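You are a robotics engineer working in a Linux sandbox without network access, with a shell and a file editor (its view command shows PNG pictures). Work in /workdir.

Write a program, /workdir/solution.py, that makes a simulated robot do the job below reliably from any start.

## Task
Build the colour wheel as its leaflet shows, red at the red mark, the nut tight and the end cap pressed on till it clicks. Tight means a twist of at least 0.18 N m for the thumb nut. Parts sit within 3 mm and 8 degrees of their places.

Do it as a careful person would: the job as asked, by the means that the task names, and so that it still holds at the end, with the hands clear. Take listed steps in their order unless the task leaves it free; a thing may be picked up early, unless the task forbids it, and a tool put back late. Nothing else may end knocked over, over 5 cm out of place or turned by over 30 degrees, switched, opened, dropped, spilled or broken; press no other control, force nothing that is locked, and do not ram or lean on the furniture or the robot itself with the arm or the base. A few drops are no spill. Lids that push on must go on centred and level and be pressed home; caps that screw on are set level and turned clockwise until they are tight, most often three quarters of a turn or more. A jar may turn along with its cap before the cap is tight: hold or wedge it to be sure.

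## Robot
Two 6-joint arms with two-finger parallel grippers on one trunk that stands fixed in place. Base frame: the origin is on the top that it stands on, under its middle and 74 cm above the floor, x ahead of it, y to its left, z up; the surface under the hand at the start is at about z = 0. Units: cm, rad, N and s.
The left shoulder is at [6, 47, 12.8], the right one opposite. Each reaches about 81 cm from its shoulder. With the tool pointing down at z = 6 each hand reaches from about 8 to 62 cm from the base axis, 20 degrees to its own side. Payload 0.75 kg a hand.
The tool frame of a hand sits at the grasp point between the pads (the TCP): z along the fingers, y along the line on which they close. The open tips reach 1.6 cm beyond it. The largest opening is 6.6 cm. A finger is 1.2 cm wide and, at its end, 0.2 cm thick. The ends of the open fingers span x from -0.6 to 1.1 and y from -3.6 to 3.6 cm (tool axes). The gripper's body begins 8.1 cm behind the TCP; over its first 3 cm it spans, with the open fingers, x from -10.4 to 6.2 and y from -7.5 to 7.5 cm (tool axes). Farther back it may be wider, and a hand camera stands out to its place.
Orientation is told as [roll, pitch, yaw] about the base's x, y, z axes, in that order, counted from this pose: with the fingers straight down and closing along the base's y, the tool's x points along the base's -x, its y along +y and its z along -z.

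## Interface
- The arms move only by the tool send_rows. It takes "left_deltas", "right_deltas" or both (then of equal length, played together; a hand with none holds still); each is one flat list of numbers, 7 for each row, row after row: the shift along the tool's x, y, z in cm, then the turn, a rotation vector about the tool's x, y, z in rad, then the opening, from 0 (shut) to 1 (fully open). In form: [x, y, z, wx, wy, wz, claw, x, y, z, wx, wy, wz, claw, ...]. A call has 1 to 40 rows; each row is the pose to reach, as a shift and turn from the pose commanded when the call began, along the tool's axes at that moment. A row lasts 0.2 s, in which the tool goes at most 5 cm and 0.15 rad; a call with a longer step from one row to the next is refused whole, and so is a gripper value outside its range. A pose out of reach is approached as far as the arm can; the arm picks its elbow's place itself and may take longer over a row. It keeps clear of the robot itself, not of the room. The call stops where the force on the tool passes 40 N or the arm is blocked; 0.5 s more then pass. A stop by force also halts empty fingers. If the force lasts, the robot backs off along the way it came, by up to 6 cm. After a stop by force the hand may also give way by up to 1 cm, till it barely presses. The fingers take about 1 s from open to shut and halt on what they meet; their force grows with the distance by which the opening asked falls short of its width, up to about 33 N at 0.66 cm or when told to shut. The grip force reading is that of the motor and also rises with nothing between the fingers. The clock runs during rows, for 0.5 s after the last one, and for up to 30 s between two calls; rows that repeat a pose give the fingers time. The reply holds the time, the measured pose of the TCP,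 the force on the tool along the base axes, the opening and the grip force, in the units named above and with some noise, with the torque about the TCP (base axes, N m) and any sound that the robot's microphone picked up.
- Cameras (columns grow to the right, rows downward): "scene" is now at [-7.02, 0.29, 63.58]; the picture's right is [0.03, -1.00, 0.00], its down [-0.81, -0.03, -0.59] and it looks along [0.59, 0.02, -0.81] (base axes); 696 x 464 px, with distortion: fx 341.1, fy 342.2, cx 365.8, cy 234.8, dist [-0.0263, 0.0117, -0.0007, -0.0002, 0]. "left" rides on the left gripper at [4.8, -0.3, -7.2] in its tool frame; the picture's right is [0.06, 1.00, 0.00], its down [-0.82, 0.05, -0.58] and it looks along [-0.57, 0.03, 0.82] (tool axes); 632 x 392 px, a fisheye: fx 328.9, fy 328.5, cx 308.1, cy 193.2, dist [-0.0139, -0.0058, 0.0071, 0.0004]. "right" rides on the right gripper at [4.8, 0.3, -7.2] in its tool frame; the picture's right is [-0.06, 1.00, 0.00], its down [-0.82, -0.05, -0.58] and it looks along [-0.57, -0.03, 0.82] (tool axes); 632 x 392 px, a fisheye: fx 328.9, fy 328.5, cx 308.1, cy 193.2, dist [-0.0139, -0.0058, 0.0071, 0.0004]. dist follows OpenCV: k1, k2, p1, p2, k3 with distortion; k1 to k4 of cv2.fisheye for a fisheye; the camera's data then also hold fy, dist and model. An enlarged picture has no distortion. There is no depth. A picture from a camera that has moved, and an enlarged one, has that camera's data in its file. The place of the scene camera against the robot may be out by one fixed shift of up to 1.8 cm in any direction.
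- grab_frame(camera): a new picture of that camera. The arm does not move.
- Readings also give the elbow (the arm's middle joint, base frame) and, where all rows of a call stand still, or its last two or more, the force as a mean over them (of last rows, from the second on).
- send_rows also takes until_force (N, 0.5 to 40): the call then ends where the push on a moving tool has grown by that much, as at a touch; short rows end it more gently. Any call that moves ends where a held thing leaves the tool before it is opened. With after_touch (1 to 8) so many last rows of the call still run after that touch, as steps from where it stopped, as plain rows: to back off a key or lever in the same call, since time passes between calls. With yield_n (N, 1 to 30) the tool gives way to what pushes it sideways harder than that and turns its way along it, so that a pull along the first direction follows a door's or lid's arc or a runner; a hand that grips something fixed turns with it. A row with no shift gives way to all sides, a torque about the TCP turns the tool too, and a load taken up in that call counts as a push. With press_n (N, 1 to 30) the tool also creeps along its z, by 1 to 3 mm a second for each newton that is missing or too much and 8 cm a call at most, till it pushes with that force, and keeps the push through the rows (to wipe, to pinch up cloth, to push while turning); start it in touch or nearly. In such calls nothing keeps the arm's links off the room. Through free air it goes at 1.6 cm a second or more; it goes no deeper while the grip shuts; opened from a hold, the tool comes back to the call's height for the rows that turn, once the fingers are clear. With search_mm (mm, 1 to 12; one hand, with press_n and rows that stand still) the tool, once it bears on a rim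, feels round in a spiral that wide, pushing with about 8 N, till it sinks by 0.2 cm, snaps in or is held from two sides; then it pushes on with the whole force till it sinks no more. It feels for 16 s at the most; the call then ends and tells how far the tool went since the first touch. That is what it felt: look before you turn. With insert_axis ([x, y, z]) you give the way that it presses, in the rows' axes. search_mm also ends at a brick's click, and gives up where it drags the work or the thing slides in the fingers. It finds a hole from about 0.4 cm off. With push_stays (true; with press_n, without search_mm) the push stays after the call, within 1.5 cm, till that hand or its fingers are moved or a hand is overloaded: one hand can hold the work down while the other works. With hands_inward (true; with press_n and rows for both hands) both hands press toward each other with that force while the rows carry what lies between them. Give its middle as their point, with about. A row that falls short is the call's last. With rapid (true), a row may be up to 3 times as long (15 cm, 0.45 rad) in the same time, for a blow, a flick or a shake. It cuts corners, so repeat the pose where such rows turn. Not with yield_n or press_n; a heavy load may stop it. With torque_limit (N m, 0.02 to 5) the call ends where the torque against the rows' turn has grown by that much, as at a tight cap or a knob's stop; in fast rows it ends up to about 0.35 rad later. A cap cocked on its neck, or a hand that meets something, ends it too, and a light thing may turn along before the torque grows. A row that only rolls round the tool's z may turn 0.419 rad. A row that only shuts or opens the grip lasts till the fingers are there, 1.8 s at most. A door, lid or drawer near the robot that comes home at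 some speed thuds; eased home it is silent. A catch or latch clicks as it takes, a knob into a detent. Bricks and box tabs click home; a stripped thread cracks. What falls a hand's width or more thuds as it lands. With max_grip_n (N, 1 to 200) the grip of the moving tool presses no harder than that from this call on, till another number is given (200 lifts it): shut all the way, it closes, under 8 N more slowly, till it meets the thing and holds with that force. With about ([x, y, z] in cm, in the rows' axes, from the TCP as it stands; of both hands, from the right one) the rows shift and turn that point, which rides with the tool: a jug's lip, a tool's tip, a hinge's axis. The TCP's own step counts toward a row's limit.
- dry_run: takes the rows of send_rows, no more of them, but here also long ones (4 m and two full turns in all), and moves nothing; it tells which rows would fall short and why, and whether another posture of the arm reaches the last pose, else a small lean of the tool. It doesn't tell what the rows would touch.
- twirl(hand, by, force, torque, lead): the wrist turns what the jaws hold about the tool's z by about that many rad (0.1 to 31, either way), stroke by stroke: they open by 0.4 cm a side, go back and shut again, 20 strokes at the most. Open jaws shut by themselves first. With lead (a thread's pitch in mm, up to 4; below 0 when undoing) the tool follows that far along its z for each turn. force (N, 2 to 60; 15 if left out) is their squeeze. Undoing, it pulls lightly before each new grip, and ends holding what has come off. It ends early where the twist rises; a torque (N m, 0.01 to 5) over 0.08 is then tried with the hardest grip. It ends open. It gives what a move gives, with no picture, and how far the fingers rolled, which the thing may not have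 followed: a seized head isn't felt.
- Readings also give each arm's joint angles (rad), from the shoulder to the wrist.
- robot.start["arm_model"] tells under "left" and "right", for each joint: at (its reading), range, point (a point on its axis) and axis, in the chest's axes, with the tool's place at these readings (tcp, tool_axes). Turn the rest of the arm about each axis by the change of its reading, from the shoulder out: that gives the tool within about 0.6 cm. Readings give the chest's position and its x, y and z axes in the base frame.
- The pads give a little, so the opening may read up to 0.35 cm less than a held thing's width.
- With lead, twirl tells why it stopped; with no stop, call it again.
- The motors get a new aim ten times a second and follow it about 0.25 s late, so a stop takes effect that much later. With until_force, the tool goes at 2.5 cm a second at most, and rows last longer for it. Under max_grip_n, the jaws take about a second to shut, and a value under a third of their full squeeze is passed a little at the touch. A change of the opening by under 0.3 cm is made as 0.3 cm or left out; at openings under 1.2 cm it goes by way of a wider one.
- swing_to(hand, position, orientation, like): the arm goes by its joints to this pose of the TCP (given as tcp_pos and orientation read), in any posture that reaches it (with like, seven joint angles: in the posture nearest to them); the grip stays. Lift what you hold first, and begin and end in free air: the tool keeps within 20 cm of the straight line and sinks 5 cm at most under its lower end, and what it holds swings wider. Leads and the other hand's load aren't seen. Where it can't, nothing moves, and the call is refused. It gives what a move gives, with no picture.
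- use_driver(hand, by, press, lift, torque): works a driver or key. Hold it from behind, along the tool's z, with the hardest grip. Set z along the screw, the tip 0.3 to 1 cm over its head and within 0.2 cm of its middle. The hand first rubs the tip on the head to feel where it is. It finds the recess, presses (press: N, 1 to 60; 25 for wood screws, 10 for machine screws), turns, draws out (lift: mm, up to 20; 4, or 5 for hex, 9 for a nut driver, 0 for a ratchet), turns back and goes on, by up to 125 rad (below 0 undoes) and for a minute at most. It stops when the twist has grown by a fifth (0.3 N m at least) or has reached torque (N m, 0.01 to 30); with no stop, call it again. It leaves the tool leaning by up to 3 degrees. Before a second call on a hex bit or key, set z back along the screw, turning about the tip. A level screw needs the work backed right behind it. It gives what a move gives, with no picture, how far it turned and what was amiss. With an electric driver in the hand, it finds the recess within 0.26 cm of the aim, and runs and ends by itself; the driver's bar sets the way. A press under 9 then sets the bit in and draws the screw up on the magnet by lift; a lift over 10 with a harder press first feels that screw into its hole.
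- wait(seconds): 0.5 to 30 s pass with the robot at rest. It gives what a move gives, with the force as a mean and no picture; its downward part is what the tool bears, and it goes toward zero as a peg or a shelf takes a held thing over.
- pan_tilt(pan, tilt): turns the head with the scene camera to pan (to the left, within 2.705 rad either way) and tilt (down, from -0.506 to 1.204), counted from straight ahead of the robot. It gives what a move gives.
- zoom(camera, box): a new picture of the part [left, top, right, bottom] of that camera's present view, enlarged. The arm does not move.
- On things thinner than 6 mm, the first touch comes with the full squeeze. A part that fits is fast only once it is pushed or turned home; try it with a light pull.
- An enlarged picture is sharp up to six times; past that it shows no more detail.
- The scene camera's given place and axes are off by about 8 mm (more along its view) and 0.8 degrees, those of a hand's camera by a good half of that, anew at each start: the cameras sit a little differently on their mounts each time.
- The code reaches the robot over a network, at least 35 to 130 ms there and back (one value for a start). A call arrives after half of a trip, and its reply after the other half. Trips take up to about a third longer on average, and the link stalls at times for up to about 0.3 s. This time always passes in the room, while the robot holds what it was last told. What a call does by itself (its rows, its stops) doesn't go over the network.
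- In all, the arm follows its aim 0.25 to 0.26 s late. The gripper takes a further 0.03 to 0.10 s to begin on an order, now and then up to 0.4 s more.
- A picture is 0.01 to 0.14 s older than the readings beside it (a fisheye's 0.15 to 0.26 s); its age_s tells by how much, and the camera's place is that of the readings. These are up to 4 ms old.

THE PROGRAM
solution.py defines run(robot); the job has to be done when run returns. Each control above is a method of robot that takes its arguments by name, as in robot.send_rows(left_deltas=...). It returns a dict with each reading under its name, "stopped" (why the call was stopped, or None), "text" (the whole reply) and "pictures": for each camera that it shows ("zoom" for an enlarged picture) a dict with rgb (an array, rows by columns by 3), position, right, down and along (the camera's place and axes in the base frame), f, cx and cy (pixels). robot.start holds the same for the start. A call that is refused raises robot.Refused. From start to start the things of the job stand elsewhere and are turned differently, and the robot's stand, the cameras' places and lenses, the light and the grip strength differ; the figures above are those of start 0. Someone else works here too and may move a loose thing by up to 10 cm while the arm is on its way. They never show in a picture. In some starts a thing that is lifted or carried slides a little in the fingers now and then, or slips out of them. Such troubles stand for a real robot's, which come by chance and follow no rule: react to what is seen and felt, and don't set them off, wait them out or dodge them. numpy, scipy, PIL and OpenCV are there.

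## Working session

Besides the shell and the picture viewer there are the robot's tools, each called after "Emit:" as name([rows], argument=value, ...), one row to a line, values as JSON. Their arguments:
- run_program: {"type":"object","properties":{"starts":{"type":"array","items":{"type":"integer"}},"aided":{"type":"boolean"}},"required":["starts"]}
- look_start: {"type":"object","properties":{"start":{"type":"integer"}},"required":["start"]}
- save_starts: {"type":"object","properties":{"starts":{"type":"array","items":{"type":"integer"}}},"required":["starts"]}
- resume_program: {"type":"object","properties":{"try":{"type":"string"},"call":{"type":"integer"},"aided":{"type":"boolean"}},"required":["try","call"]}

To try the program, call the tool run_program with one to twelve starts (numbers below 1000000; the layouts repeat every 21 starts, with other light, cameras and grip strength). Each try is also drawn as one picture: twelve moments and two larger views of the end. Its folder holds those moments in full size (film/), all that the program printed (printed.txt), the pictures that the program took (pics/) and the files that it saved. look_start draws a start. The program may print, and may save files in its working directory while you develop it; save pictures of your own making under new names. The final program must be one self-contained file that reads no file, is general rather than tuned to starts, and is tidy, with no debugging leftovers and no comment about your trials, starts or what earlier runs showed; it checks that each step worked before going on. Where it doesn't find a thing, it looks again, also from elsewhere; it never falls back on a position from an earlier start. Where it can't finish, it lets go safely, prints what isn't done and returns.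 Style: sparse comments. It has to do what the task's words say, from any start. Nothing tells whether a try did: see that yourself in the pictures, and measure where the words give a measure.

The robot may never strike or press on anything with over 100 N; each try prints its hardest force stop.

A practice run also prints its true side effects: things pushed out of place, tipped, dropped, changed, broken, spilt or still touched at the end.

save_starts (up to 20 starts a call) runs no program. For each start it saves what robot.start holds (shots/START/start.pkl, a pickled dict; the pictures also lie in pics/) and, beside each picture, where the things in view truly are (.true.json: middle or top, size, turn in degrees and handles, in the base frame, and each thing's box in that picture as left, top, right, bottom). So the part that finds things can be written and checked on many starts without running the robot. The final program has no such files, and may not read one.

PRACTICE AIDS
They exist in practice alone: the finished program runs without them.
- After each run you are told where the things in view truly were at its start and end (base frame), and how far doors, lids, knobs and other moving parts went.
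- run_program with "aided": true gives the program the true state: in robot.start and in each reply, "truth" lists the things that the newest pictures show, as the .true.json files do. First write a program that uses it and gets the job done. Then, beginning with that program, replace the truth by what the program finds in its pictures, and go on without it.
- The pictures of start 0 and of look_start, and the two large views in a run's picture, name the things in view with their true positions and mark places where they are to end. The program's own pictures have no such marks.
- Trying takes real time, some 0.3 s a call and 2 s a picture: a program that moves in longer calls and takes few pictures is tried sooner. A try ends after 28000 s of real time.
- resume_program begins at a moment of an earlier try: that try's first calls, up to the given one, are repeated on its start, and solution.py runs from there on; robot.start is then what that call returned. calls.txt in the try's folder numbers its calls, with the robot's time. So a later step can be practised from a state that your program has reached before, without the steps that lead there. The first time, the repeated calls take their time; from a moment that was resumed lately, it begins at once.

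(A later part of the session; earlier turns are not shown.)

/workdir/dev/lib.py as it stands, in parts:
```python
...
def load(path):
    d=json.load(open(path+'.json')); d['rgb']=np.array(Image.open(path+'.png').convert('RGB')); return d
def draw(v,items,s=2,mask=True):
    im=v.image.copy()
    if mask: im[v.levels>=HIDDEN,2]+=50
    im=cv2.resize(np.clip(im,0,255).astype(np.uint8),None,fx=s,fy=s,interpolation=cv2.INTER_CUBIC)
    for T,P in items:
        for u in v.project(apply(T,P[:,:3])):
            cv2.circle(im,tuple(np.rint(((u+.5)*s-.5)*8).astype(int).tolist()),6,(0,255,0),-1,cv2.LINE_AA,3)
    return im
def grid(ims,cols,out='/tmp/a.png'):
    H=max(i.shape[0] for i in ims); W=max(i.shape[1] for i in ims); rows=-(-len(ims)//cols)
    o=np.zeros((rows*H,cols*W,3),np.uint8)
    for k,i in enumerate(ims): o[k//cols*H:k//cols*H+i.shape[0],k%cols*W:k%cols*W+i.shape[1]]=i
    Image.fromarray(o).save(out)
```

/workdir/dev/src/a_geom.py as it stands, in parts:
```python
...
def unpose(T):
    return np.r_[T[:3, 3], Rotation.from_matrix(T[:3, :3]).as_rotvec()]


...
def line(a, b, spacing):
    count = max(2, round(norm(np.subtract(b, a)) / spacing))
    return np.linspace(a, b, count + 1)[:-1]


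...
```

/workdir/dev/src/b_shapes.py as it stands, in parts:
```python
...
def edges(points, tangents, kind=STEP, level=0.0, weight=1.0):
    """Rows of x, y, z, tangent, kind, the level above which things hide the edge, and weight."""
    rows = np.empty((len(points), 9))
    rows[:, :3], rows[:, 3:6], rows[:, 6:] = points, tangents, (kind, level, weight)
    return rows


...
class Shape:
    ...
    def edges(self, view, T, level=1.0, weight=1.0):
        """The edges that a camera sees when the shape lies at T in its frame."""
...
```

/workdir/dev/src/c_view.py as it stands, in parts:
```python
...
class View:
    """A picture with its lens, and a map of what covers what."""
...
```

```bash
cd /workdir/dev; cat lib.py base0.py k0.py c2.py m9.py m8.py mont.py
```

```text
import os,glob,json,pickle,sys
from PIL import Image
_d=os.path.dirname(os.path.abspath(__file__))
exec(compile(''.join(open(f).read() for f in sorted(glob.glob(_d+'/src/*.py'))),'sol','exec'))
np.set_printoptions(suppress=True,precision=3,linewidth=170)
def load(path):
    d=json.load(open(path+'.json')); d['rgb']=np.array(Image.open(path+'.png').convert('RGB')); return d
def draw(v,items,s=2,mask=True):
    im=v.image.copy()
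    if mask: im[v.levels>=HIDDEN,2]+=50
    im=cv2.resize(np.clip(im,0,255).astype(np.uint8),None,fx=s,fy=s,interpolation=cv2.INTER_CUBIC)
    for T,P in items:
        for u in v.project(apply(T,P[:,:3])):
            cv2.circle(im,tuple(np.rint(((u+.5)*s-.5)*8).astype(int).tolist()),6,(0,255,0),-1,cv2.LINE_AA,3)
    return im
def grid(ims,cols,out='/tmp/a.png'):
    H=max(i.shape[0] for i in ims); W=max(i.shape[1] for i in ims); rows=-(-len(ims)//cols)
    o=np.zeros((rows*H,cols*W,3),np.uint8)
    for k,i in enumerate(ims): o[k//cols*H:k//cols*H+i.shape[0],k%cols*W:k%cols*W+i.shape[1]]=i
    Image.fromarray(o).save(out)
import numpy as np, pickle, cv2
from scipy.spatial.transform import Rotation as Rot
R0=np.diag([-1.,1,-1])
def rot(rpy): return Rot.from_euler('xyz',rpy).as_matrix()@R0
class Log:
    def __init__(s,robot):
        s.r=robot; s.log=[('start',{},robot.start)]; s.last=dict(robot.start); s.start=robot.start; s.Refused=robot.Refused
    def __getattr__(s,n):
        def f(**k):
            r=getattr(s.r,n)(**k)
            s.log.append((n,k,r)); s.last.update(r)
            return r
        return f
    def save(s): pickle.dump(s.log,open('log.pkl','wb'))
def pose(L,h): return np.array(L.last[h+'_tcp_pos']),rot(L.last[h+'_orientation'])
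def move(L,h,p,R=None,claw=1.0,step=3.0,hold=1,**kw):
    p0,Ra=pose(L,h)
    if R is None: R=Ra
    d=Ra.T@(np.array(p)-p0); w=Rot.from_matrix(Ra.T@R).as_rotvec()
    return rel(L,h,d,w,claw,step,hold,**kw)
def rel(L,h,d,w=(0,0,0),claw=1.0,step=3.0,hold=1,**kw):
    d=np.array(d,float); w=np.array(w,float)
    n=int(max(1,np.ceil(np.linalg.norm(d)/step),np.ceil(np.linalg.norm(w)/0.14)))
    rows=[]
    for i in list(range(1,n+1))+[n]*hold: rows+=list(d*i/n)+list(w*i/n)+[claw]
    return L.send_rows(**{h+'_deltas':[float(x) for x in rows]},**kw)
def show(L,h,tag=''):
    l=L.last
    print(tag,l['t'],l[h+'_tcp_pos'],l[h+'_orientation'],'F',l[h+'_ft_force'],'w',l[h+'_width'],l[h+'_grip_force'],'q',l[h+'_joint angles'],l['stopped'])
from g0 import *
np.set_printoptions(suppress=True,precision=3,linewidth=170)
R0=np.diag([-1.,1,-1])
def rot(rpy): return Rot.from_euler('xyz',rpy).as_matrix()@R0
IDX=[0,1,3,4,5,6]
class Kin:
    def __init__(s,start,h):
        m=start['arm_model'][h]; C=np.array(start['chest axes']).T; o=np.array(start['chest position'])
        s.at=np.array(m['at'])[IDX]; s.pt=np.array(m['point'])[IDX]@C.T+o; s.ax=np.array(m['axis'])[IDX]@C.T; s.ax/=np.linalg.norm(s.ax,axis=1,keepdims=True)
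        s.T0=np.eye(4); s.T0[:3,:3]=Rot.from_matrix(C@np.array(m['tool_axes']).T).as_matrix(); s.T0[:3,3]=C@m['tcp']+o
    def fk(s,q):
        T=np.eye(4); ax=[];pt=[]
        for a,p,d in zip(s.ax,s.pt,q-s.at):
            ax.append(T[:3,:3]@a); pt.append(tf(T,p))
            M=np.eye(4); M[:3,:3]=Rot.from_rotvec(a*d).as_matrix(); M[:3,3]=p-M[:3,:3]@p; T=T@M
        T=T@s.T0; ax=np.array(ax)
        return T,np.vstack([np.cross(ax,T[:3,3]-np.array(pt)).T,ax.T])
    def ik(s,G,q):
        q=np.array(q,float)
        for i in range(30):
            T,J=s.fk(q); e=np.r_[G[:3,3]-T[:3,3],Rot.from_matrix(G[:3,:3]@T[:3,:3].T).as_rotvec()]
            d=np.linalg.solve(J,e); q+=d*min(1,0.3/max(abs(d).max(),1e-9))
            if abs(d).max()<1e-6: break
        return q
def rd(r,h):
    T=np.eye(4); T[:3,:3]=rot(r[h+'_orientation']); T[:3,3]=r[h+'_tcp_pos']; return T,np.array(r[h+'_joint angles'])[IDX]
if __name__=='__main__':
    log=pickle.load(open('../runs/003_start0/log.pkl','rb')); h='right'
    K=Kin(log[0][2],h); T,q=rd(log[0][2],h)
    cmd=T.copy(); cmd[:3,:3]=R0; cmd[:3,3]+=[0.2,0.2,0.5]
    for n,kw,r in log:
        if n in('start','send_rows'):
            T,q=rd(r,h); F,J=K.fk(q)
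            if n!='start': cmd=cmd@se(np.array(kw[h+'_deltas'][-7:-1]))
            qc=K.ik(cmd,q)
            tau=J.T@np.r_[np.array(r[h+'_ft_force'])/100,r[h+'_wrist_torque']]
            print(F[:3,3]-T[:3,3],(qc-q)*1000,tau)
from k0 import *
for run in ('005_start1','005_start5'):
    log=pickle.load(open(f'../runs/{run}/log.pkl','rb')); fits=pickle.load(open(f'/tmp/fits_{run}.pkl','rb'))
    for h in ('right','left'):
        K=Kin(log[0][2],h); obs=[]
        for i,c,Tc,T,sc in fits:
            if c==h:
                r=[r for n,kw,r in log[:i] if n=='send_rows'][-1]; Tt,q=rd(r,h); obs.append((K.ik(Tt,q),Tt,Tc,T))
        M0=inv(obs[0][1])@obs[0][2]
        def res(x):
            out=[]
            for q,Tt,Tc,T in obs:
                H=Tc@inv(M0)
                H=H@inv(K.fk(q)[0])@K.fk(q+x[12:18])[0]
                T=T.copy(); T[:3,3]*=1+x[18]
                E=inv(se(x[:6]))@H@se(x[6:12])@M0@T
                out.append(np.r_[E[:3,3],Rot.from_matrix(E[:3,:3]).as_rotvec()*15])
            return np.r_[np.ravel(out),x[6:9]*.1,x[9:12]*5,x[12:18]*1,x[3:5]*5]
        r=least_squares(res,np.r_[33,-4,2,np.zeros(16)],loss='soft_l1',f_scale=.1); e=r.fun[:6*len(obs)].reshape(-1,6)
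        print(run,h,'scale',r.x[18],'W',r.x[:3],np.degrees(r.x[3:6]),'M',r.x[6:9],np.degrees(r.x[9:12]),'dq',np.degrees(r.x[12:18]))
        print(M0)
from lib import *
import time
Ts=pickle.load(open('/tmp/scene_T.pkl','rb')); ims=[]
for s in map(int,sys.argv[1:]):
    d=pickle.load(open(f'../shots/{s}/start.pkl','rb')); v=View(d['pictures']['scene']); T=Ts[s]
    white=np.median(v.sample(v.project(apply(T,polar(np.array([[6.3],[8.5],[10]]),np.arange(60)*PI/30)))).reshape(-1,3),0)
    W=pose(32.2,.3 if s in (0,4,9,13) else -4.7,2.7)
    tr={}
    for t in json.load(open(f'../shots/{s}/pics/000_scene.true.json'))['things']: tr[t['name'].split()[0] if 'block' in t['name'] else t['name'].split()[-1]]=t
    tr['cap']=dict(centre=apply(W,[17.5,23,0]),yaw=0,tilt=0)
    it=[]; t0=time.time(); msg=''
    for p in leaflet():
        res=[]
        for sc,X in candidates(v,T,p,white,(-6,3),(28,48),BOARD,0.2,0.15):
            F,sh,n=v.fit_shape(p.shape,T@X,(.5,.5,.3,.03,.03,.1),(4,3,2)); res.append((sc+sh,sc,sh,F))
        key=p.name.split()[0] if 'block' in p.name else p.name.split()[-1]
        if not res: msg+=f' [{key} NONE]'; continue
        res.sort(key=lambda r:-r[0]); _,sc,sh,F=res[0]; X=W@inv(T)@F; v.cover(p.shape,F,HIDDEN,margin=1); it.append((F,p.shape.edges(v,F)))
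        if key in tr:
            e=norm(X[:2,3]-tr[key]['centre'][:2]); dy=np.degrees(wrap((yaw_of(X)-np.radians(tr[key]['yaw']))*(2*PI/p.shape.spin if p.shape.spin else 0)))
            if e>1.3 or abs(dy)>15 or sc+sh<1.2: msg+=f" [{key} e{e:.1f} dy{dy:.0f} T{tr[key]['tilt']} sc{sc:.2f} sh{sh:.2f}]"
    print(s,round(time.time()-t0,1),msg); ims.append(draw(v,it,1,False))
grid(ims[:6],2,f'/tmp/s{sys.argv[1]}.png')
from lib import *
import collections
C=collections.defaultdict(list); out={}
for s in range(20):
    d=pickle.load(open(f'../shots/{s}/start.pkl','rb')); v=View(d['pictures']['scene'])
    G=inv(v.stated)@pose(33,0,2.7); T,f,n=find_wheel(v,G,15); out[s]=T
    print(s,unpose(v.stated@T),round(f,2),n)
    white=np.median(v.sample(v.project(apply(T,polar(np.array([[6.3],[8.5],[10]]),np.arange(60)*PI/30)))).reshape(-1,3),0)
    C['wheel'].append(white)
    C['board'].append(np.median(v.sample(v.project(apply(T,polar(np.array([[14],[15]]),np.radians([60,70,80,90,100,-60,-70,-80,-90,-100]),-1.8)))).reshape(-1,3),0))
    C['table'].append(np.median(v.sample(v.project(apply(T,polar(np.array([[19],[22]]),np.radians(np.arange(140,221,10)),-2.7)))).reshape(-1,3),0))
    for t in json.load(open(f'../shots/{s}/pics/000_scene.true.json'))['things']:
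        W=pose(32.2,.3 if s in (0,4,9,13) else -4.7,2.7)
        X=T@inv(W)@pose(*t['centre'][:2],t['centre'][2]+t['size'][2]/2,rz=np.radians(t['yaw']))
        n=t['name'].split(); n=n[0] if 'block' in n else n[-1]
        P=np.array([[[0,0,0],[0,.8,0],[0,-.5,0],[.5,.5,0],[-.5,.5,0]]]) if 'block' in t['name'] else np.array([[[x,0,0] for x in (-4,-3,-2,2,3,4)]]) if n=='pointer' else polar(t['size'][0]*.35,np.arange(8)[None]*PI/4)
        c=np.median(v.sample(v.project(apply(X,P)))[0],0); C[n].append(np.log((c+8)/(white+8)))
pickle.dump(out,open('/tmp/scene_T.pkl','wb'))
print(np.array(C['wheel']).astype(int).tolist())
for n in ('board','table'): C[n]=np.log((np.array(C[n])+8)/(np.array(C['wheel'])+8))
for n,l in C.items():
    if n=='wheel': continue
    l=np.array(l); f=np.c_[l.mean(1),l[:,0]-l[:,1],l[:,2]-l[:,1]]
    print(n.ljust(8),np.median(f,0).round(2),np.percentile(f,10,axis=0).round(2),np.percentile(f,90,axis=0).round(2))
import sys
from PIL import Image, ImageDraw
def mont(files,out,cols=2,scale=1.0):
    ims=[Image.open(f).convert('RGB') for f in files]
    W=int(max(i.size[0] for i in ims)*scale); H=int(max(i.size[1] for i in ims)*scale)
    rows=(len(ims)+cols-1)//cols
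    o=Image.new('RGB',(cols*W,rows*H))
    for k,(im,f) in enumerate(zip(ims,files)):
        if scale!=1: im=im.resize((int(im.size[0]*scale),int(im.size[1]*scale)),Image.LANCZOS)
        ImageDraw.Draw(im).text((4,4),f.split('/')[-1],fill=(255,255,0))
        o.paste(im,((k%cols)*W,(k//cols)*H))
    o.save(out)
if __name__=='__main__':
    mont(sys.argv[4:],sys.argv[1],int(sys.argv[2]),float(sys.argv[3]))
```

View /workdir/start0/pics/000_scene.png

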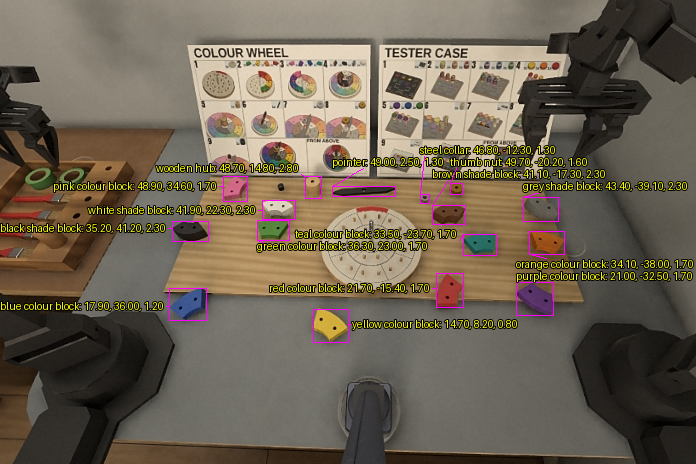

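```bash
cd /workdir; cat solution.py | tail -60; ls runs/005_start1 runs/005_start1/pics | head -120; cat dev/meas.txt | head -40; cat shots/0/pics/000_scene.true.json | head -c 2500
```

```text
class Log:
    def __init__(s,robot):
        s.r=robot; s.log=[('start',{},robot.start)]; s.last=dict(robot.start); s.start=robot.start; s.Refused=robot.Refused
    def __getattr__(s,n):
        def f(**k):
            r=getattr(s.r,n)(**k)
            s.log.append((n,k,r)); s.last.update(r)
            return r
        return f
    def save(s): pickle.dump(s.log,open('log.pkl','wb'))
def pose(L,h): return np.array(L.last[h+'_tcp_pos']),rot(L.last[h+'_orientation'])
def move(L,h,p,R=None,claw=1.0,step=3.0,hold=1,**kw):
    p0,Ra=pose(L,h)
    if R is None: R=Ra
    d=Ra.T@(np.array(p)-p0); w=Rot.from_matrix(Ra.T@R).as_rotvec()
    return rel(L,h,d,w,claw,step,hold,**kw)
def rel(L,h,d,w=(0,0,0),claw=1.0,step=3.0,hold=1,**kw):
    d=np.array(d,float); w=np.array(w,float)
    n=int(max(1,np.ceil(np.linalg.norm(d)/step),np.ceil(np.linalg.norm(w)/0.14)))
    rows=[]
    for i in list(range(1,n+1))+[n]*hold: rows+=list(d*i/n)+list(w*i/n)+[claw]
    return L.send_rows(**{h+'_deltas':[float(x) for x in rows]},**kw)
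def show(L,h,tag=''):
    l=L.last
    print(tag,l['t'],l[h+'_tcp_pos'],l[h+'_orientation'],'F',l[h+'_ft_force'],'w',l[h+'_width'],l[h+'_grip_force'],'q',l[h+'_joint angles'],l['stopped'])
def run(robot):
    L=Log(robot)
    try:
        h='right'
        L.pan_tilt(pan=0.0,tilt=1.0)
        L.grab_frame(camera='scene')
        sc=L.last['pictures']['scene']; C=np.array(sc['position'])
        def zoomat(p,half):
            d=np.array(p)-C; u=sc['cx']+sc['f']*d@sc['right']/(d@sc['along']); v=sc['cy']+sc['f']*d@sc['down']/(d@sc['along'])
            L.zoom(camera='scene',box=[int(u-half*1.5),int(v-half),int(u+half*1.5),int(v+half)])
        zoomat([34,0,3],60)
        p=np.array([30.,-8,24]); d=p-[0,5,0]-C; d/=np.linalg.norm(d)
        z=np.array([0,1.,0]); z-=d*(d@z); z/=np.linalg.norm(z)
        move(L,h,[28,-15,24],rot([0,0,0.6]))
        for x in (-d,np.cross(d,z)):
            R=np.stack([x,np.cross(z,x),z],1)
            move(L,h,p,R,claw=0.5); move(L,h,p,R,claw=0.5); show(L,h); print(R)
            zoomat(p-z*4,60)
        move(L,h,[28,-15,24],rot([0,0,0.6]))
        for p in ([46.5,-12.3,5.5],[46,-20,6],[46,-3,6]):
            move(L,h,np.array(p)+[0,0,4],rot([0,0,0])); move(L,h,p,rot([0,0,0]),hold=2); L.zoom(camera=h,box=[200,40,420,260])
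        move(L,h,[30,-30,20],rot([0,0,0]))
        h='left'
        move(L,h,[40,20,14],rot([0,0,0]))
        for p in ([45,22,8],[44,15,9],[32,23,7]):
            move(L,h,p,rot([0,0,0]),hold=2); L.zoom(camera=h,box=[200,40,420,260])
        move(L,h,[32,4,14],rot([0,0,0])); move(L,h,[29.5,0.5,11],rot([0,0,0]),hold=2); L.zoom(camera=h,box=[200,40,420,260])
        move(L,h,[18,0.5,11],rot([0,0,0]),claw=0.); move(L,h,[18,0.5,3.2],rot([0,0,0]),claw=0.);  move(L,h,[18,0.5,3.2],rot([0,0,0]),claw=0.)
        for i in range(8):
            rel(L,h,[-1,0,0],claw=0.,step=0.3,until_force=25); show(L,h,'push')
            if L.last['stopped']: break
        rel(L,h,[3,0,-5],claw=0.); move(L,h,[30,30,20],rot([0,0,0]))
        zoomat([34,0,3],60)
    finally:
        L.save()
runs/005_start1:
calls.txt
film
film.png
log.pkl
pics
printed.txt
solution.py

runs/005_start1/pics:
000_left.json
000_left.png
000_right.json
000_right.png
000_scene.json
000_scene.png
067_right.json
067_right.png
069_right.json
069_right.png
071_right.json
071_right.png
074_right.json
074_right.png
076_right.json
076_right.png
078_right.json
078_right.png
081_right.json
081_right.png
083_right.json
083_right.png
086_right.json
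086_right.png
088_right.json
088_right.png
090_right.json
090_right.png
093_right.json
093_right.png
097_right.json
097_right.png
099_right.json
099_right.png
101_right.json
101_right.png
103_right.json
103_right.png
167_left.json
167_left.png
169_left.json
169_left.png
171_left.json
171_left.png
173_left.json
173_left.png
176_left.json
176_left.png
178_left.json
178_left.png
180_left.json
180_left.png
183_left.json
183_left.png
185_left.json
185_left.png
187_left.json
187_left.png
189_left.json
189_left.png
192_left.json
192_left.png
195_left.json
195_left.png
197_left.json
197_left.png
199_left.json
199_left.png
201_left.json
201_left.png
def measure(v,X,make,p0,free,sig=(1,1,1,1e-3,1e-3,1)):
    # joint fit of pose and dimensions
    p=np.array(p0,float)
    X,f,n=v.fit_shape(make(*p),X,sig,(20,10,5,3))
    for it in range(4):
        sh=make(*p); rows=sh.edges(v,X); uv,nr,resp,vis=v.responses(X,rows,3,v.levels)
        j=np.clip(resp.argmax(1),1,11); i=np.arange(len(j)); a,b,c=resp[i,j-1],resp[i,j],resp[i,j+1]
        off=-3+j*.5+np.clip(0.25*(a-c)/np.minimum(a-2*b+c,-1e-6),-.3,.3); w0=np.clip((b-.04)/.1,0,1)
        J=[v.jacobian(X,rows,uv,nr)]
        for k in free:
            q=p.copy(); q[k]+=1e-5; r2=make(*q).edges(v,X); J.append((((v.project(apply(X,r2[:,:3]))-uv)*nr).sum(1)/1e-5)[:,None])
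        J=np.hstack(J); x=np.zeros(J.shape[1]); S=np.diag(np.r_[1/np.square(sig),[1]*len(free)])
        for _ in range(6):
            w=w0/(1+((off-J@x)/.5)**2); x=np.linalg.solve(J.T@(J*w[:,None])+S,J.T@(w*off))
        X=X@pose(*x[:6]); p[free]+=x[6:]
    return X,p,np.median(abs(off-J@x))
def mk(half):
    def f(i,o,h,hx,hy,g,b):
        s=sector(i,o,half,h,(hx,hy),g); s.bore=b; return s
    return f
mc,ms=mk(PI/8),mk(PI/4)
{"time_s": 0.0, "things": [{"name": "red colour block", "centre": [21.7, -15.4, 1.7], "size": [7.1, 4.3, 1.5], "yaw": -22.0, "tilt": 0, "foot_top_z": [0.9, 2.4], "box": [436, 273, 463, 307]}, {"name": "orange colour block", "centre": [34.1, -38.0, 1.7], "size": [7.1, 4.3, 1.5], "yaw": -107.0, "tilt": 0, "foot_top_z": [0.9, 2.4], "box": [529, 231, 564, 254]}, {"name": "yellow colour block", "centre": [14.7, 8.2, 0.8], "size": [7.1, 4.3, 1.5], "yaw": -122.0, "tilt": 0, "foot_top_z": [0.0, 1.5], "box": [313, 309, 348, 342]}, {"name": "green colour block", "centre": [36.3, 23.0, 1.7], "size": [7.1, 4.3, 1.5], "yaw": -90.0, "tilt": 0, "foot_top_z": [0.9, 2.4], "box": [257, 220, 289, 240]}, {"name": "teal colour block", "centre": [33.5, -23.7, 1.7], "size": [7.1, 4.3, 1.5], "yaw": -82.0, "tilt": 0, "foot_top_z": [0.9, 2.4], "box": [463, 234, 496, 255]}, {"name": "blue colour block", "centre": [17.9, 36.0, 1.2], "size": [7.1, 4.3, 1.5], "yaw": -56.0, "tilt": 10, "foot_top_z": [-0.2, 2.7], "box": [169, 288, 206, 320]}, {"name": "purple colour block", "centre": [21.0, -32.5, 1.7], "size": [7.1, 4.3, 1.5], "yaw": 53.0, "tilt": 0, "foot_top_z": [0.9, 2.4], "box": [516, 282, 553, 315]}, {"name": "pink colour block", "centre": [48.9, 34.6, 1.7], "size": [7.1, 4.3, 1.5], "yaw": -9.0, "tilt": 0, "foot_top_z": [0.9, 2.4], "box": [223, 176, 247, 201]}, {"name": "white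 shade block", "centre": [41.9, 22.3, 2.3], "size": [7.4, 3.7, 2.7], "yaw": -96.0, "tilt": 0, "foot_top_z": [0.9, 3.6], "box": [262, 200, 295, 219]}, {"name": "grey shade block", "centre": [43.4, -39.1, 2.3], "size": [7.4, 3.7, 2.7], "yaw": 50.0, "tilt": 0, "foot_top_z": [0.9, 3.6], "box": [523, 197, 558, 221]}, {"name": "black shade block", "centre": [35.2, 41.2, 2.3], "size": [7.4, 3.7, 2.7], "yaw": 90.0, "tilt": 0, "foot_top_z": [0.9, 3.6], "box": [172, 221, 208, 241]}, {"name": "brown shade block", "centre": [41.1, -17.3, 2.3], "size": [7.4, 3.7, 2.7], "yaw": -84.0, "tilt": 0, "foot_top_z": [0.9, 3.6], "box": [432, 205, 465, 224]}, {"name": "wooden hub", "centre": [48.7, 14.8, 2.8], "size": [3.5, 3.3, 3.8], "yaw": -90.0, "tilt": 0, "foot_top_z": [0.9, 4.7], "box": [305, 176, 321, 198]}, {"name": "pointer", "centre": [49.0, 2.5, 1.3], "size": [15.6, 1.8, 0.8], "yaw": 96.0, "tilt": 0, "foot_top_z": [0.9, 1.7], "box": [332, 186, 395, 196]}, {"name": "steel collar", "centre": [46.8, -12.3, 1.3], "size": [2.2, 2.1, 0.8], "yaw": -180.0, "tilt": 0, "foot_top_z": [0.9, 1.7], "box": [420, 194, 429, 203]}, {"name": 
```

```bash
cd /workdir/dev; export OMP_NUM_THREADS=1 OPENBLAS_NUM_THREADS=1; cat > /tmp/t.py <<'E'
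import sys; sys.path.insert(0,'/workdir/dev')
from lib import *
log=pickle.load(open('../runs/005_start1/log.pkl','rb'))
s=log[0][2]
for k,v in s['arm_model']['right'].items(): print(k,v)
for i,(n,kw,r) in enumerate(log):
    if n in('grab_frame','zoom'):
        h=kw['camera']
        if h!='scene':
            p=[x for m,_,x in log[:i] if m=='send_rows'][-1]
            print(i,n,kw,list(r.keys()) if i<70 else '',p[h+'_tcp_pos'],p[h+'_orientation'],p[h+'_width'])
        if i>105: break
print({k:v for k,v in log[67][2]['pictures']['right'].items() if k!='rgb'})
print(log[66][2]['text'])
E
python /tmp/t.py; cat c1.py | head -30; python mont.py /tmp/a.png 2 1 ../runs/005_start1/pics/0{67,97,99}_right.png ../runs/005_start5/pics/067_right.png
```

```text
at [0.53878, -0.21782, 0.0, 1.50587, 0.00052, 1.87274, 0.53617]
range [[-3.05433, 3.05433], [-1.81514, 1.22173], [0.0, 0.0], [0.03491, 3.10669], [-3.05433, 3.05433], [-1.8326, 2.19911], [-3.05433, 3.05433]]
point [[6.0, -47.0, -4.8], [6.0, -47.0, 0.0], [6.0, -47.0, 0.0], [5.43, -47.34, 30.58], [21.91, -37.49, 36.16], [30.16, -32.56, 38.95], [29.98, -32.66, 28.48]]
axis [[0.0, 0.0, 1.0], [-0.513, 0.8584, 0.0], [0.0, 0.0, 0.0], [-0.513, 0.8584, 0.0], [0.8243, 0.4927, 0.279], [-0.5132, 0.8583, 0.0005], [-0.0167, -0.0093, -0.9998]]
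slides [False, False, False, False, False, False, False]
tcp [29.83, -32.75, 18.98]
tool_axes [[-0.9999, -0.0018, 0.0159], [-0.0019, 1.0, -0.0093], [-0.0159, -0.0093, -0.9998]]
57 grab_frame {'camera': 'right'} ['stopped', 'text', 'taken', 'pictures'] [31.51, -10.8, 15.77] [0.272, -0.22, 1.087] 6.6
59 grab_frame {'camera': 'right'} ['stopped', 'text', 'taken', 'pictures'] [30.16, -12.01, 14.9] [0.029, -0.283, 0.811] 6.6
61 grab_frame {'camera': 'right'} ['stopped', 'text', 'taken', 'pictures'] [30.12, -12.17, 15.22] [-0.126, -0.033, 1.785] 6.6
63 grab_frame {'camera': 'right'} ['stopped', 'text', 'taken', 'pictures'] [33.07, -15.31, 16.67] [-0.116, 0.005, 1.714] 6.6
65 grab_frame {'camera': 'right'} ['stopped', 'text', 'taken', 'pictures'] [32.2, -12.22, 14.58] [-0.135, -0.215, 1.155] 6.6
67 grab_frame {'camera': 'right'} ['stopped', 'text', 'taken', 'pictures'] [29.55, -12.88, 17.44] [0.063, 0.244, 1.763] 6.6
69 grab_frame {'camera': 'right'} ['stopped', 'text', 'taken', 'pictures'] [28.44, -7.13, 18.17] [0.073, 0.215, -0.071] 6.6
71 grab_frame {'camera': 'right'}  [30.72, -13.28, 17.49] [0.152, -0.214, 1.067] 6.6
73 grab_frame {'camera': 'right'}  [26.67, -12.94, 17.82] [0.181, -0.192, 0.248] 6.6
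75 grab_frame {'camera': 'right'}  [29.6, -13.53, 17.65] [-0.127, -0.305, 0.97] 6.6
77 grab_frame {'camera': 'right'}  [29.53, -14.17, 14.95] [-0.178, 0.082, 0.501] 6.6
79 grab_frame {'camera': 'right'}  [30.56, -13.3, 17.78] [-0.025, 0.066, 2.063] 6.6
82 grab_frame {'camera': 'right'}  [31.37, -3.2, 17.19] [0.017, -0.01, 0.005] 6.6
84 grab_frame {'camera': 'right'}  [31.37, -3.2, 17.2] [0.016, -0.012, 0.003] 4.6
86 grab_frame {'camera': 'right'}  [31.28, -3.11, 17.19] [0.02, -0.009, 0.005] 2.6
88 grab_frame {'camera': 'right'}  [31.33, -3.12, 17.19] [0.018, -0.01, 0.005] 0.6
143 grab_frame {'camera': 'left'}  [31.38, 2.82, 15.59] [0.276, -0.219, -1.014] 6.6
{'position': array([ 30.26, -15.61,  25.51]), 'right': array([-0.992, -0.117,  0.046]), 'down': array([-0.093,  0.93 ,  0.356]), 'along': array([-0.084,  0.349, -0.933]), 'f': 328.9, 'cx': 308.1, 'cy': 193.2, 'fy': 328.5, 'dist': array([-0.014, -0.006,  0.007,  0.   ]), 'model': 'fisheye', 'age_s': 0.224}
t: 65.2
left_tcp_pos: [29.86, 32.22, 23.87]
left_orientation: [-0.016, 0.0, 0.002]
left_ft_force: [1.2, -0.3, 0.7]
left_mean force: [0.26, -0.69, -0.17]
left_wrist_torque: [0.03, 0.02, -0.01]
left_width: 6.6
left_grip_force: 0.1
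left_joint angles: [0.545, -0.264, 0.0, 1.819, 0.014, 1.581, 0.546]
left_elbow: [4.21, 48.1, 43.29]
right_tcp_pos: [29.55, -12.88, 17.44]
right_orientation: [0.063, 0.244, 1.763]
right_ft_force: [-4.2, -9.1, -3.1]
right_mean force: [-4.85, -7.92, -2.85]
right_wrist_torque: [0.08, -0.01, -0.07]
right_width: 6.6
right_grip_force: 0.0
right_joint angles: [1.023, 0.349, 0.0, 1.293, -0.119, 1.723, -0.737]
right_elbow: [14.31, -33.39, 38.89]
right joints allow a turn about the tool's z of: [3.665, -2.269]
chest position: [0.01, -0.02, 12.82]
chest axes: [[1.0, 0.0, 0.0], [0.0, 1.0, 0.0], [0.0, 0.0, 1.0]]
head pan, tilt: [0.087, 1.176]
from k0 import *
for run in ('005_start1','005_start5'):
    log=pickle.load(open(f'../runs/{run}/log.pkl','rb')); fits=pickle.load(open(f'/tmp/fits_{run}.pkl','rb'))
    for h in ('right','left'):
        K=Kin(log[0][2],h); obs=[]
        for i,c,Tc,T,sc in fits:
            if c==h:
                r=[r for n,kw,r in log[:i] if n=='send_rows'][-1]; Tt,q=rd(r,h); obs.append((K.ik(Tt,q),Tt,Tc,T))
        M0=inv(obs[0][1])@obs[0][2]
        def res(x,mode):
            out=[]
            for q,Tt,Tc,T in obs:
                H=Tc@inv(M0)
                if mode>=1: H=H@inv(K.fk(q)[0])@K.fk(q+x[12:18])[0]
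                if mode==2: H=H.copy(); H[:3,:3]=se(np.r_[0,0,0,x[18:21]])[:3,:3]@H[:3,:3]
                E=inv(se(x[:6]))@H@se(x[6:12])@M0@T
                out.append(np.r_[E[:3,3],Rot.from_matrix(E[:3,:3]).as_rotvec()*15])
            return np.r_[np.ravel(out),x[6:9]*.1,x[9:12]*5,x[12:]*1]
        for mode in (0,1,2):
            r=least_squares(res,np.r_[33,-4,2,np.zeros(18)],args=(mode,),loss='soft_l1',f_scale=.1); e=r.fun[:6*len(obs)].reshape(-1,6)
            print(run,h,mode,'rms',e[:,:3].std(0),np.degrees(e[:,3:].std(0)/15)); print('   W',r.x[:3],np.degrees(r.x[3:6]),'M',r.x[6:9],np.degrees(r.x[9:12]),'dq',np.degrees(r.x[12:]))Traceback (most recent call last):
  File "/workdir/dev/mont.py", line 14, in <module>
    mont(sys.argv[4:],sys.argv[1],int(sys.argv[2]),float(sys.argv[3]))
    ~~~~^^^^^^^^^^^^^^^^^^^^^^^^^^^^^^^^^^^^^^^^^^^^^^^^^^^^^^^^^^^^^^
  File "/workdir/dev/mont.py", line 4, in mont
    ims=[Image.open(f).convert('RGB') for f in files]
         ~~~~~~~~~~^^^
    fp = builtins.open(filename, "rb")
FileNotFoundError: [Errno 2] No such file or directory: '../runs/005_start5/pics/067_right.png'
```

View /tmp/a.png

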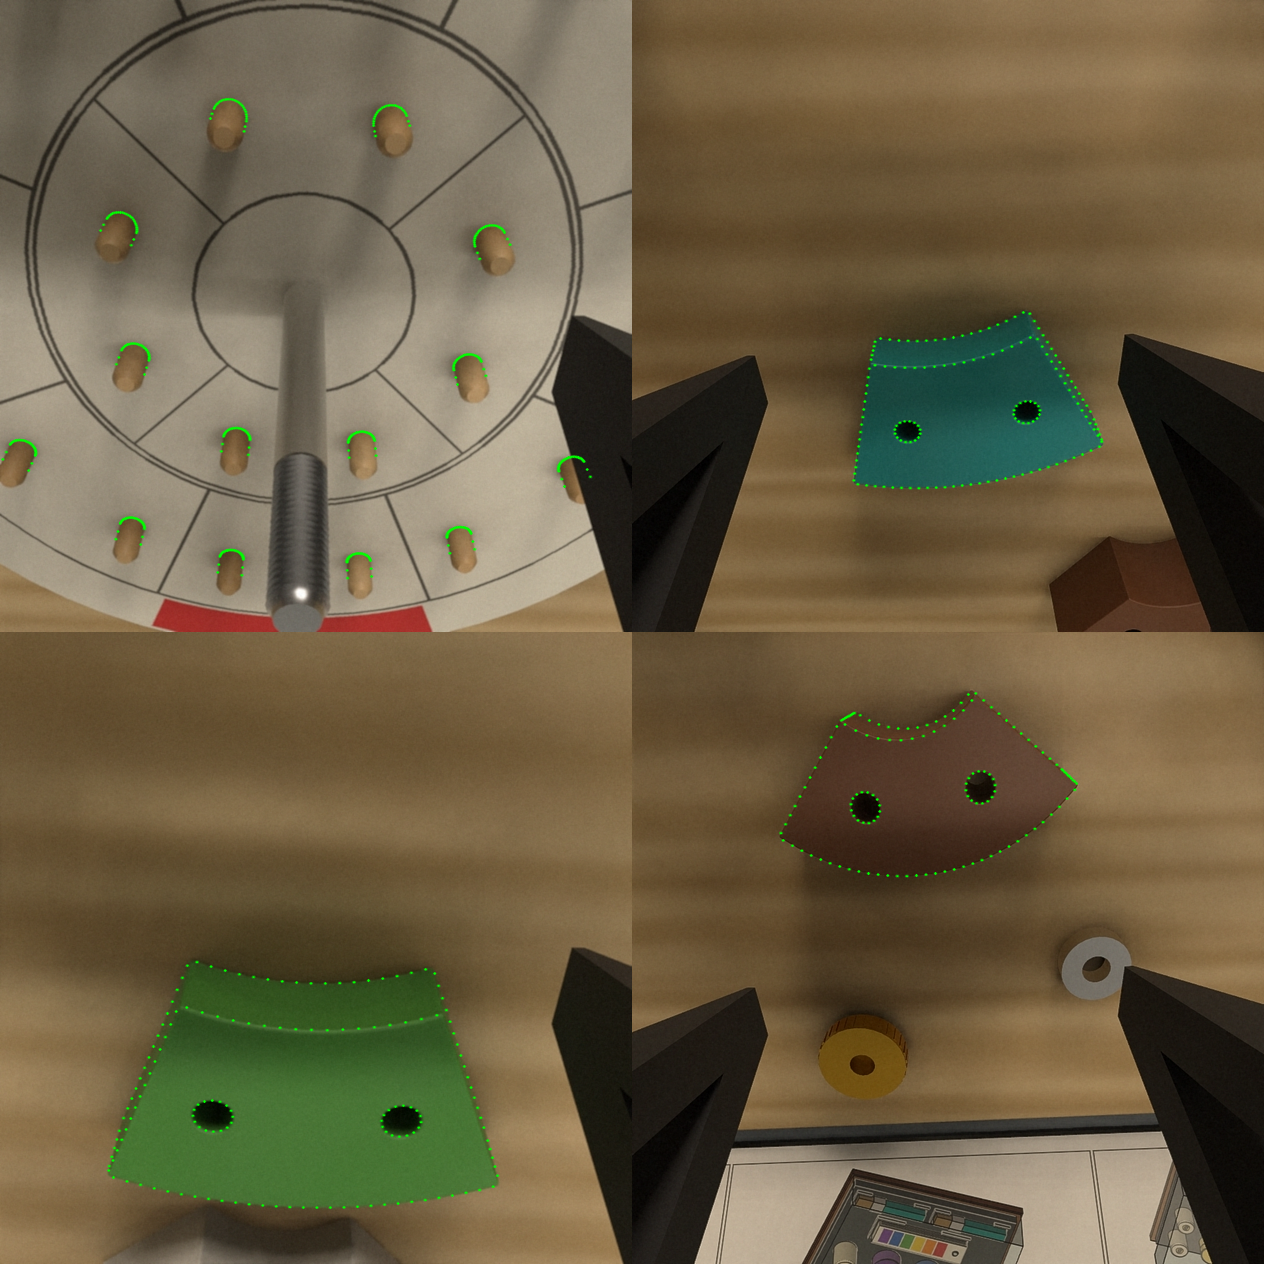

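```bash
cd /workdir/dev; export OMP_NUM_THREADS=1 OPENBLAS_NUM_THREADS=1; cat > /tmp/t.py <<'E'
import sys; sys.path.insert(0,'/workdir/dev')
from lib import *
R0=np.diag([-1.,1,-1])
def rd(r,h):
    T=np.eye(4); T[:3,:3]=Rotation.from_euler('xyz',r[h+'_orientation']).as_matrix()@R0; T[:3,3]=r[h+'_tcp_pos']; return T
def fingers(w,a=0.6,sx=0.35,rec=0.07,th=0.2,sy=0.42):
    rows=[]
    for s in (-1,1):
        y=w/2
        def seg(p,q,sp): 
            p=np.array(p)*(1,s,1);q=np.array(q)*(1,s,1); rows.append(edges(line(p,q,sp)[1:],(q-p)/norm(q-p)))
        seg((-a,y,TIP),(a,y,TIP),0.1)
        seg((-a,y,TIP),(-a-2.5*sx,y+2.5*rec,TIP-2.5),0.25)
        seg((a,y+th,TIP),(a+2*sx,y+th+2*sy,TIP-2),0.25)
    return np.vstack(rows)
ims=[]
for run in ('005_start1','005_start5'):
    log=pickle.load(open(f'../runs/{run}/log.pkl','rb'))
    for h in ('right','left'):
        idx=[i for i,(n,kw,r) in enumerate(log) if n=='grab_frame' and kw['camera']==h][-4:]
        for i in idx:
            p=[x for m,_,x in log[:i] if m=='send_rows'][-1]
            v=View(log[i][2]['pictures'][h]); M0=inv(rd(p,h))@v.stated; w=p[h+'_width']
            rows=fingers(w)
            T,sh,n=v.fit(inv(M0),lambda T:(rows,v.levels),(.5,.5,.5,.003,.003,.003),(40,20,10,5,3,2))
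            print(run,h,w,unpose(inv(T)@inv(M0)),round(sh,2))
            if i in (idx[0],idx[2]): ims.append(draw(v,[(T,rows)],2)[230:600,250:1000])
grid(ims,2)
E
python /tmp/t.py; python c2.py 2>&1 | grep run -v | grep start
```

```text
005_start1 right 6.6 [-0.629  0.24  -0.267 -0.    -0.    -0.   ] 0.5
005_start1 right 4.6 [-1.179  0.396  0.084  0.     0.    -0.   ] 0.6
005_start1 right 2.6 [-0.769  0.419  0.305 -0.    -0.    -0.   ] 0.57
005_start1 right 0.6 [-0.669  0.426  0.058  0.    -0.    -0.   ] 0.59
005_start1 left 6.6 [-0.775  0.468  0.952 -0.001  0.     0.001] 0.69
005_start1 left 4.6 [-0.081  0.21  -0.036 -0.    -0.     0.   ] 0.4
005_start1 left 2.6 [-0.434  0.505  0.947 -0.    -0.     0.   ] 0.5
005_start1 left 0.6 [-0.3    0.478  0.714 -0.    -0.     0.   ] 0.53
005_start5 right 6.6 [-0.383 -0.312 -0.464 -0.     0.     0.001] 0.76
005_start5 right 4.6 [-0.404 -0.288 -0.469  0.     0.     0.   ] 0.66
005_start5 right 2.6 [-0.401 -0.287 -0.461 -0.     0.     0.   ] 0.66
005_start5 right 0.59 [-0.158 -0.273 -0.248  0.     0.    -0.   ] 0.55
005_start5 left 6.6 [ 0.308 -0.296 -1.449 -0.     0.     0.   ] 0.64
005_start5 left 4.6 [-0.215  0.264 -0.275  0.    -0.    -0.   ] 0.41
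005_start5 left 2.6 [-0.509  0.521  0.728 -0.    -0.     0.   ] 0.48
005_start5 left 0.59 [-0.585  0.519  0.685  0.    -0.     0.   ] 0.47
005_start1 right scale -0.013073475903328363 W [31.973 -4.95   2.621] [ 0.076  0.358 -0.683] M [-0.675  0.499  0.279] [-0.156 -0.53  -0.052] dq [-0.029  0.354  0.001 -1.554  1.974 -1.355]
005_start1 left scale -0.010039261092450314 W [31.209 -5.59   2.849] [ 0.17  -0.514 -1.504] M [-0.189  0.455  0.825] [-0.399 -0.065  0.061] dq [-0.041 -0.491 -0.071  4.024 -0.594 -1.578]
005_start5 right scale -0.014068418748195805 W [33.143 -5.411  2.926] [ 0.177 -0.068 -0.979] M [ 0.051 -0.346 -0.428] [ 0.09  -0.461 -0.048] dq [-0.022 -0.016 -0.226 -2.887 -0.135 -1.213]
005_start5 left scale -0.014080127762950067 W [32.755 -4.306  2.915] [ 0.186 -0.252  0.522] M [-0.461  0.606  0.615] [ 0.11  -0.222 -0.041] dq [-0.527 -0.247  0.12   0.139 -0.26   1.035]
```

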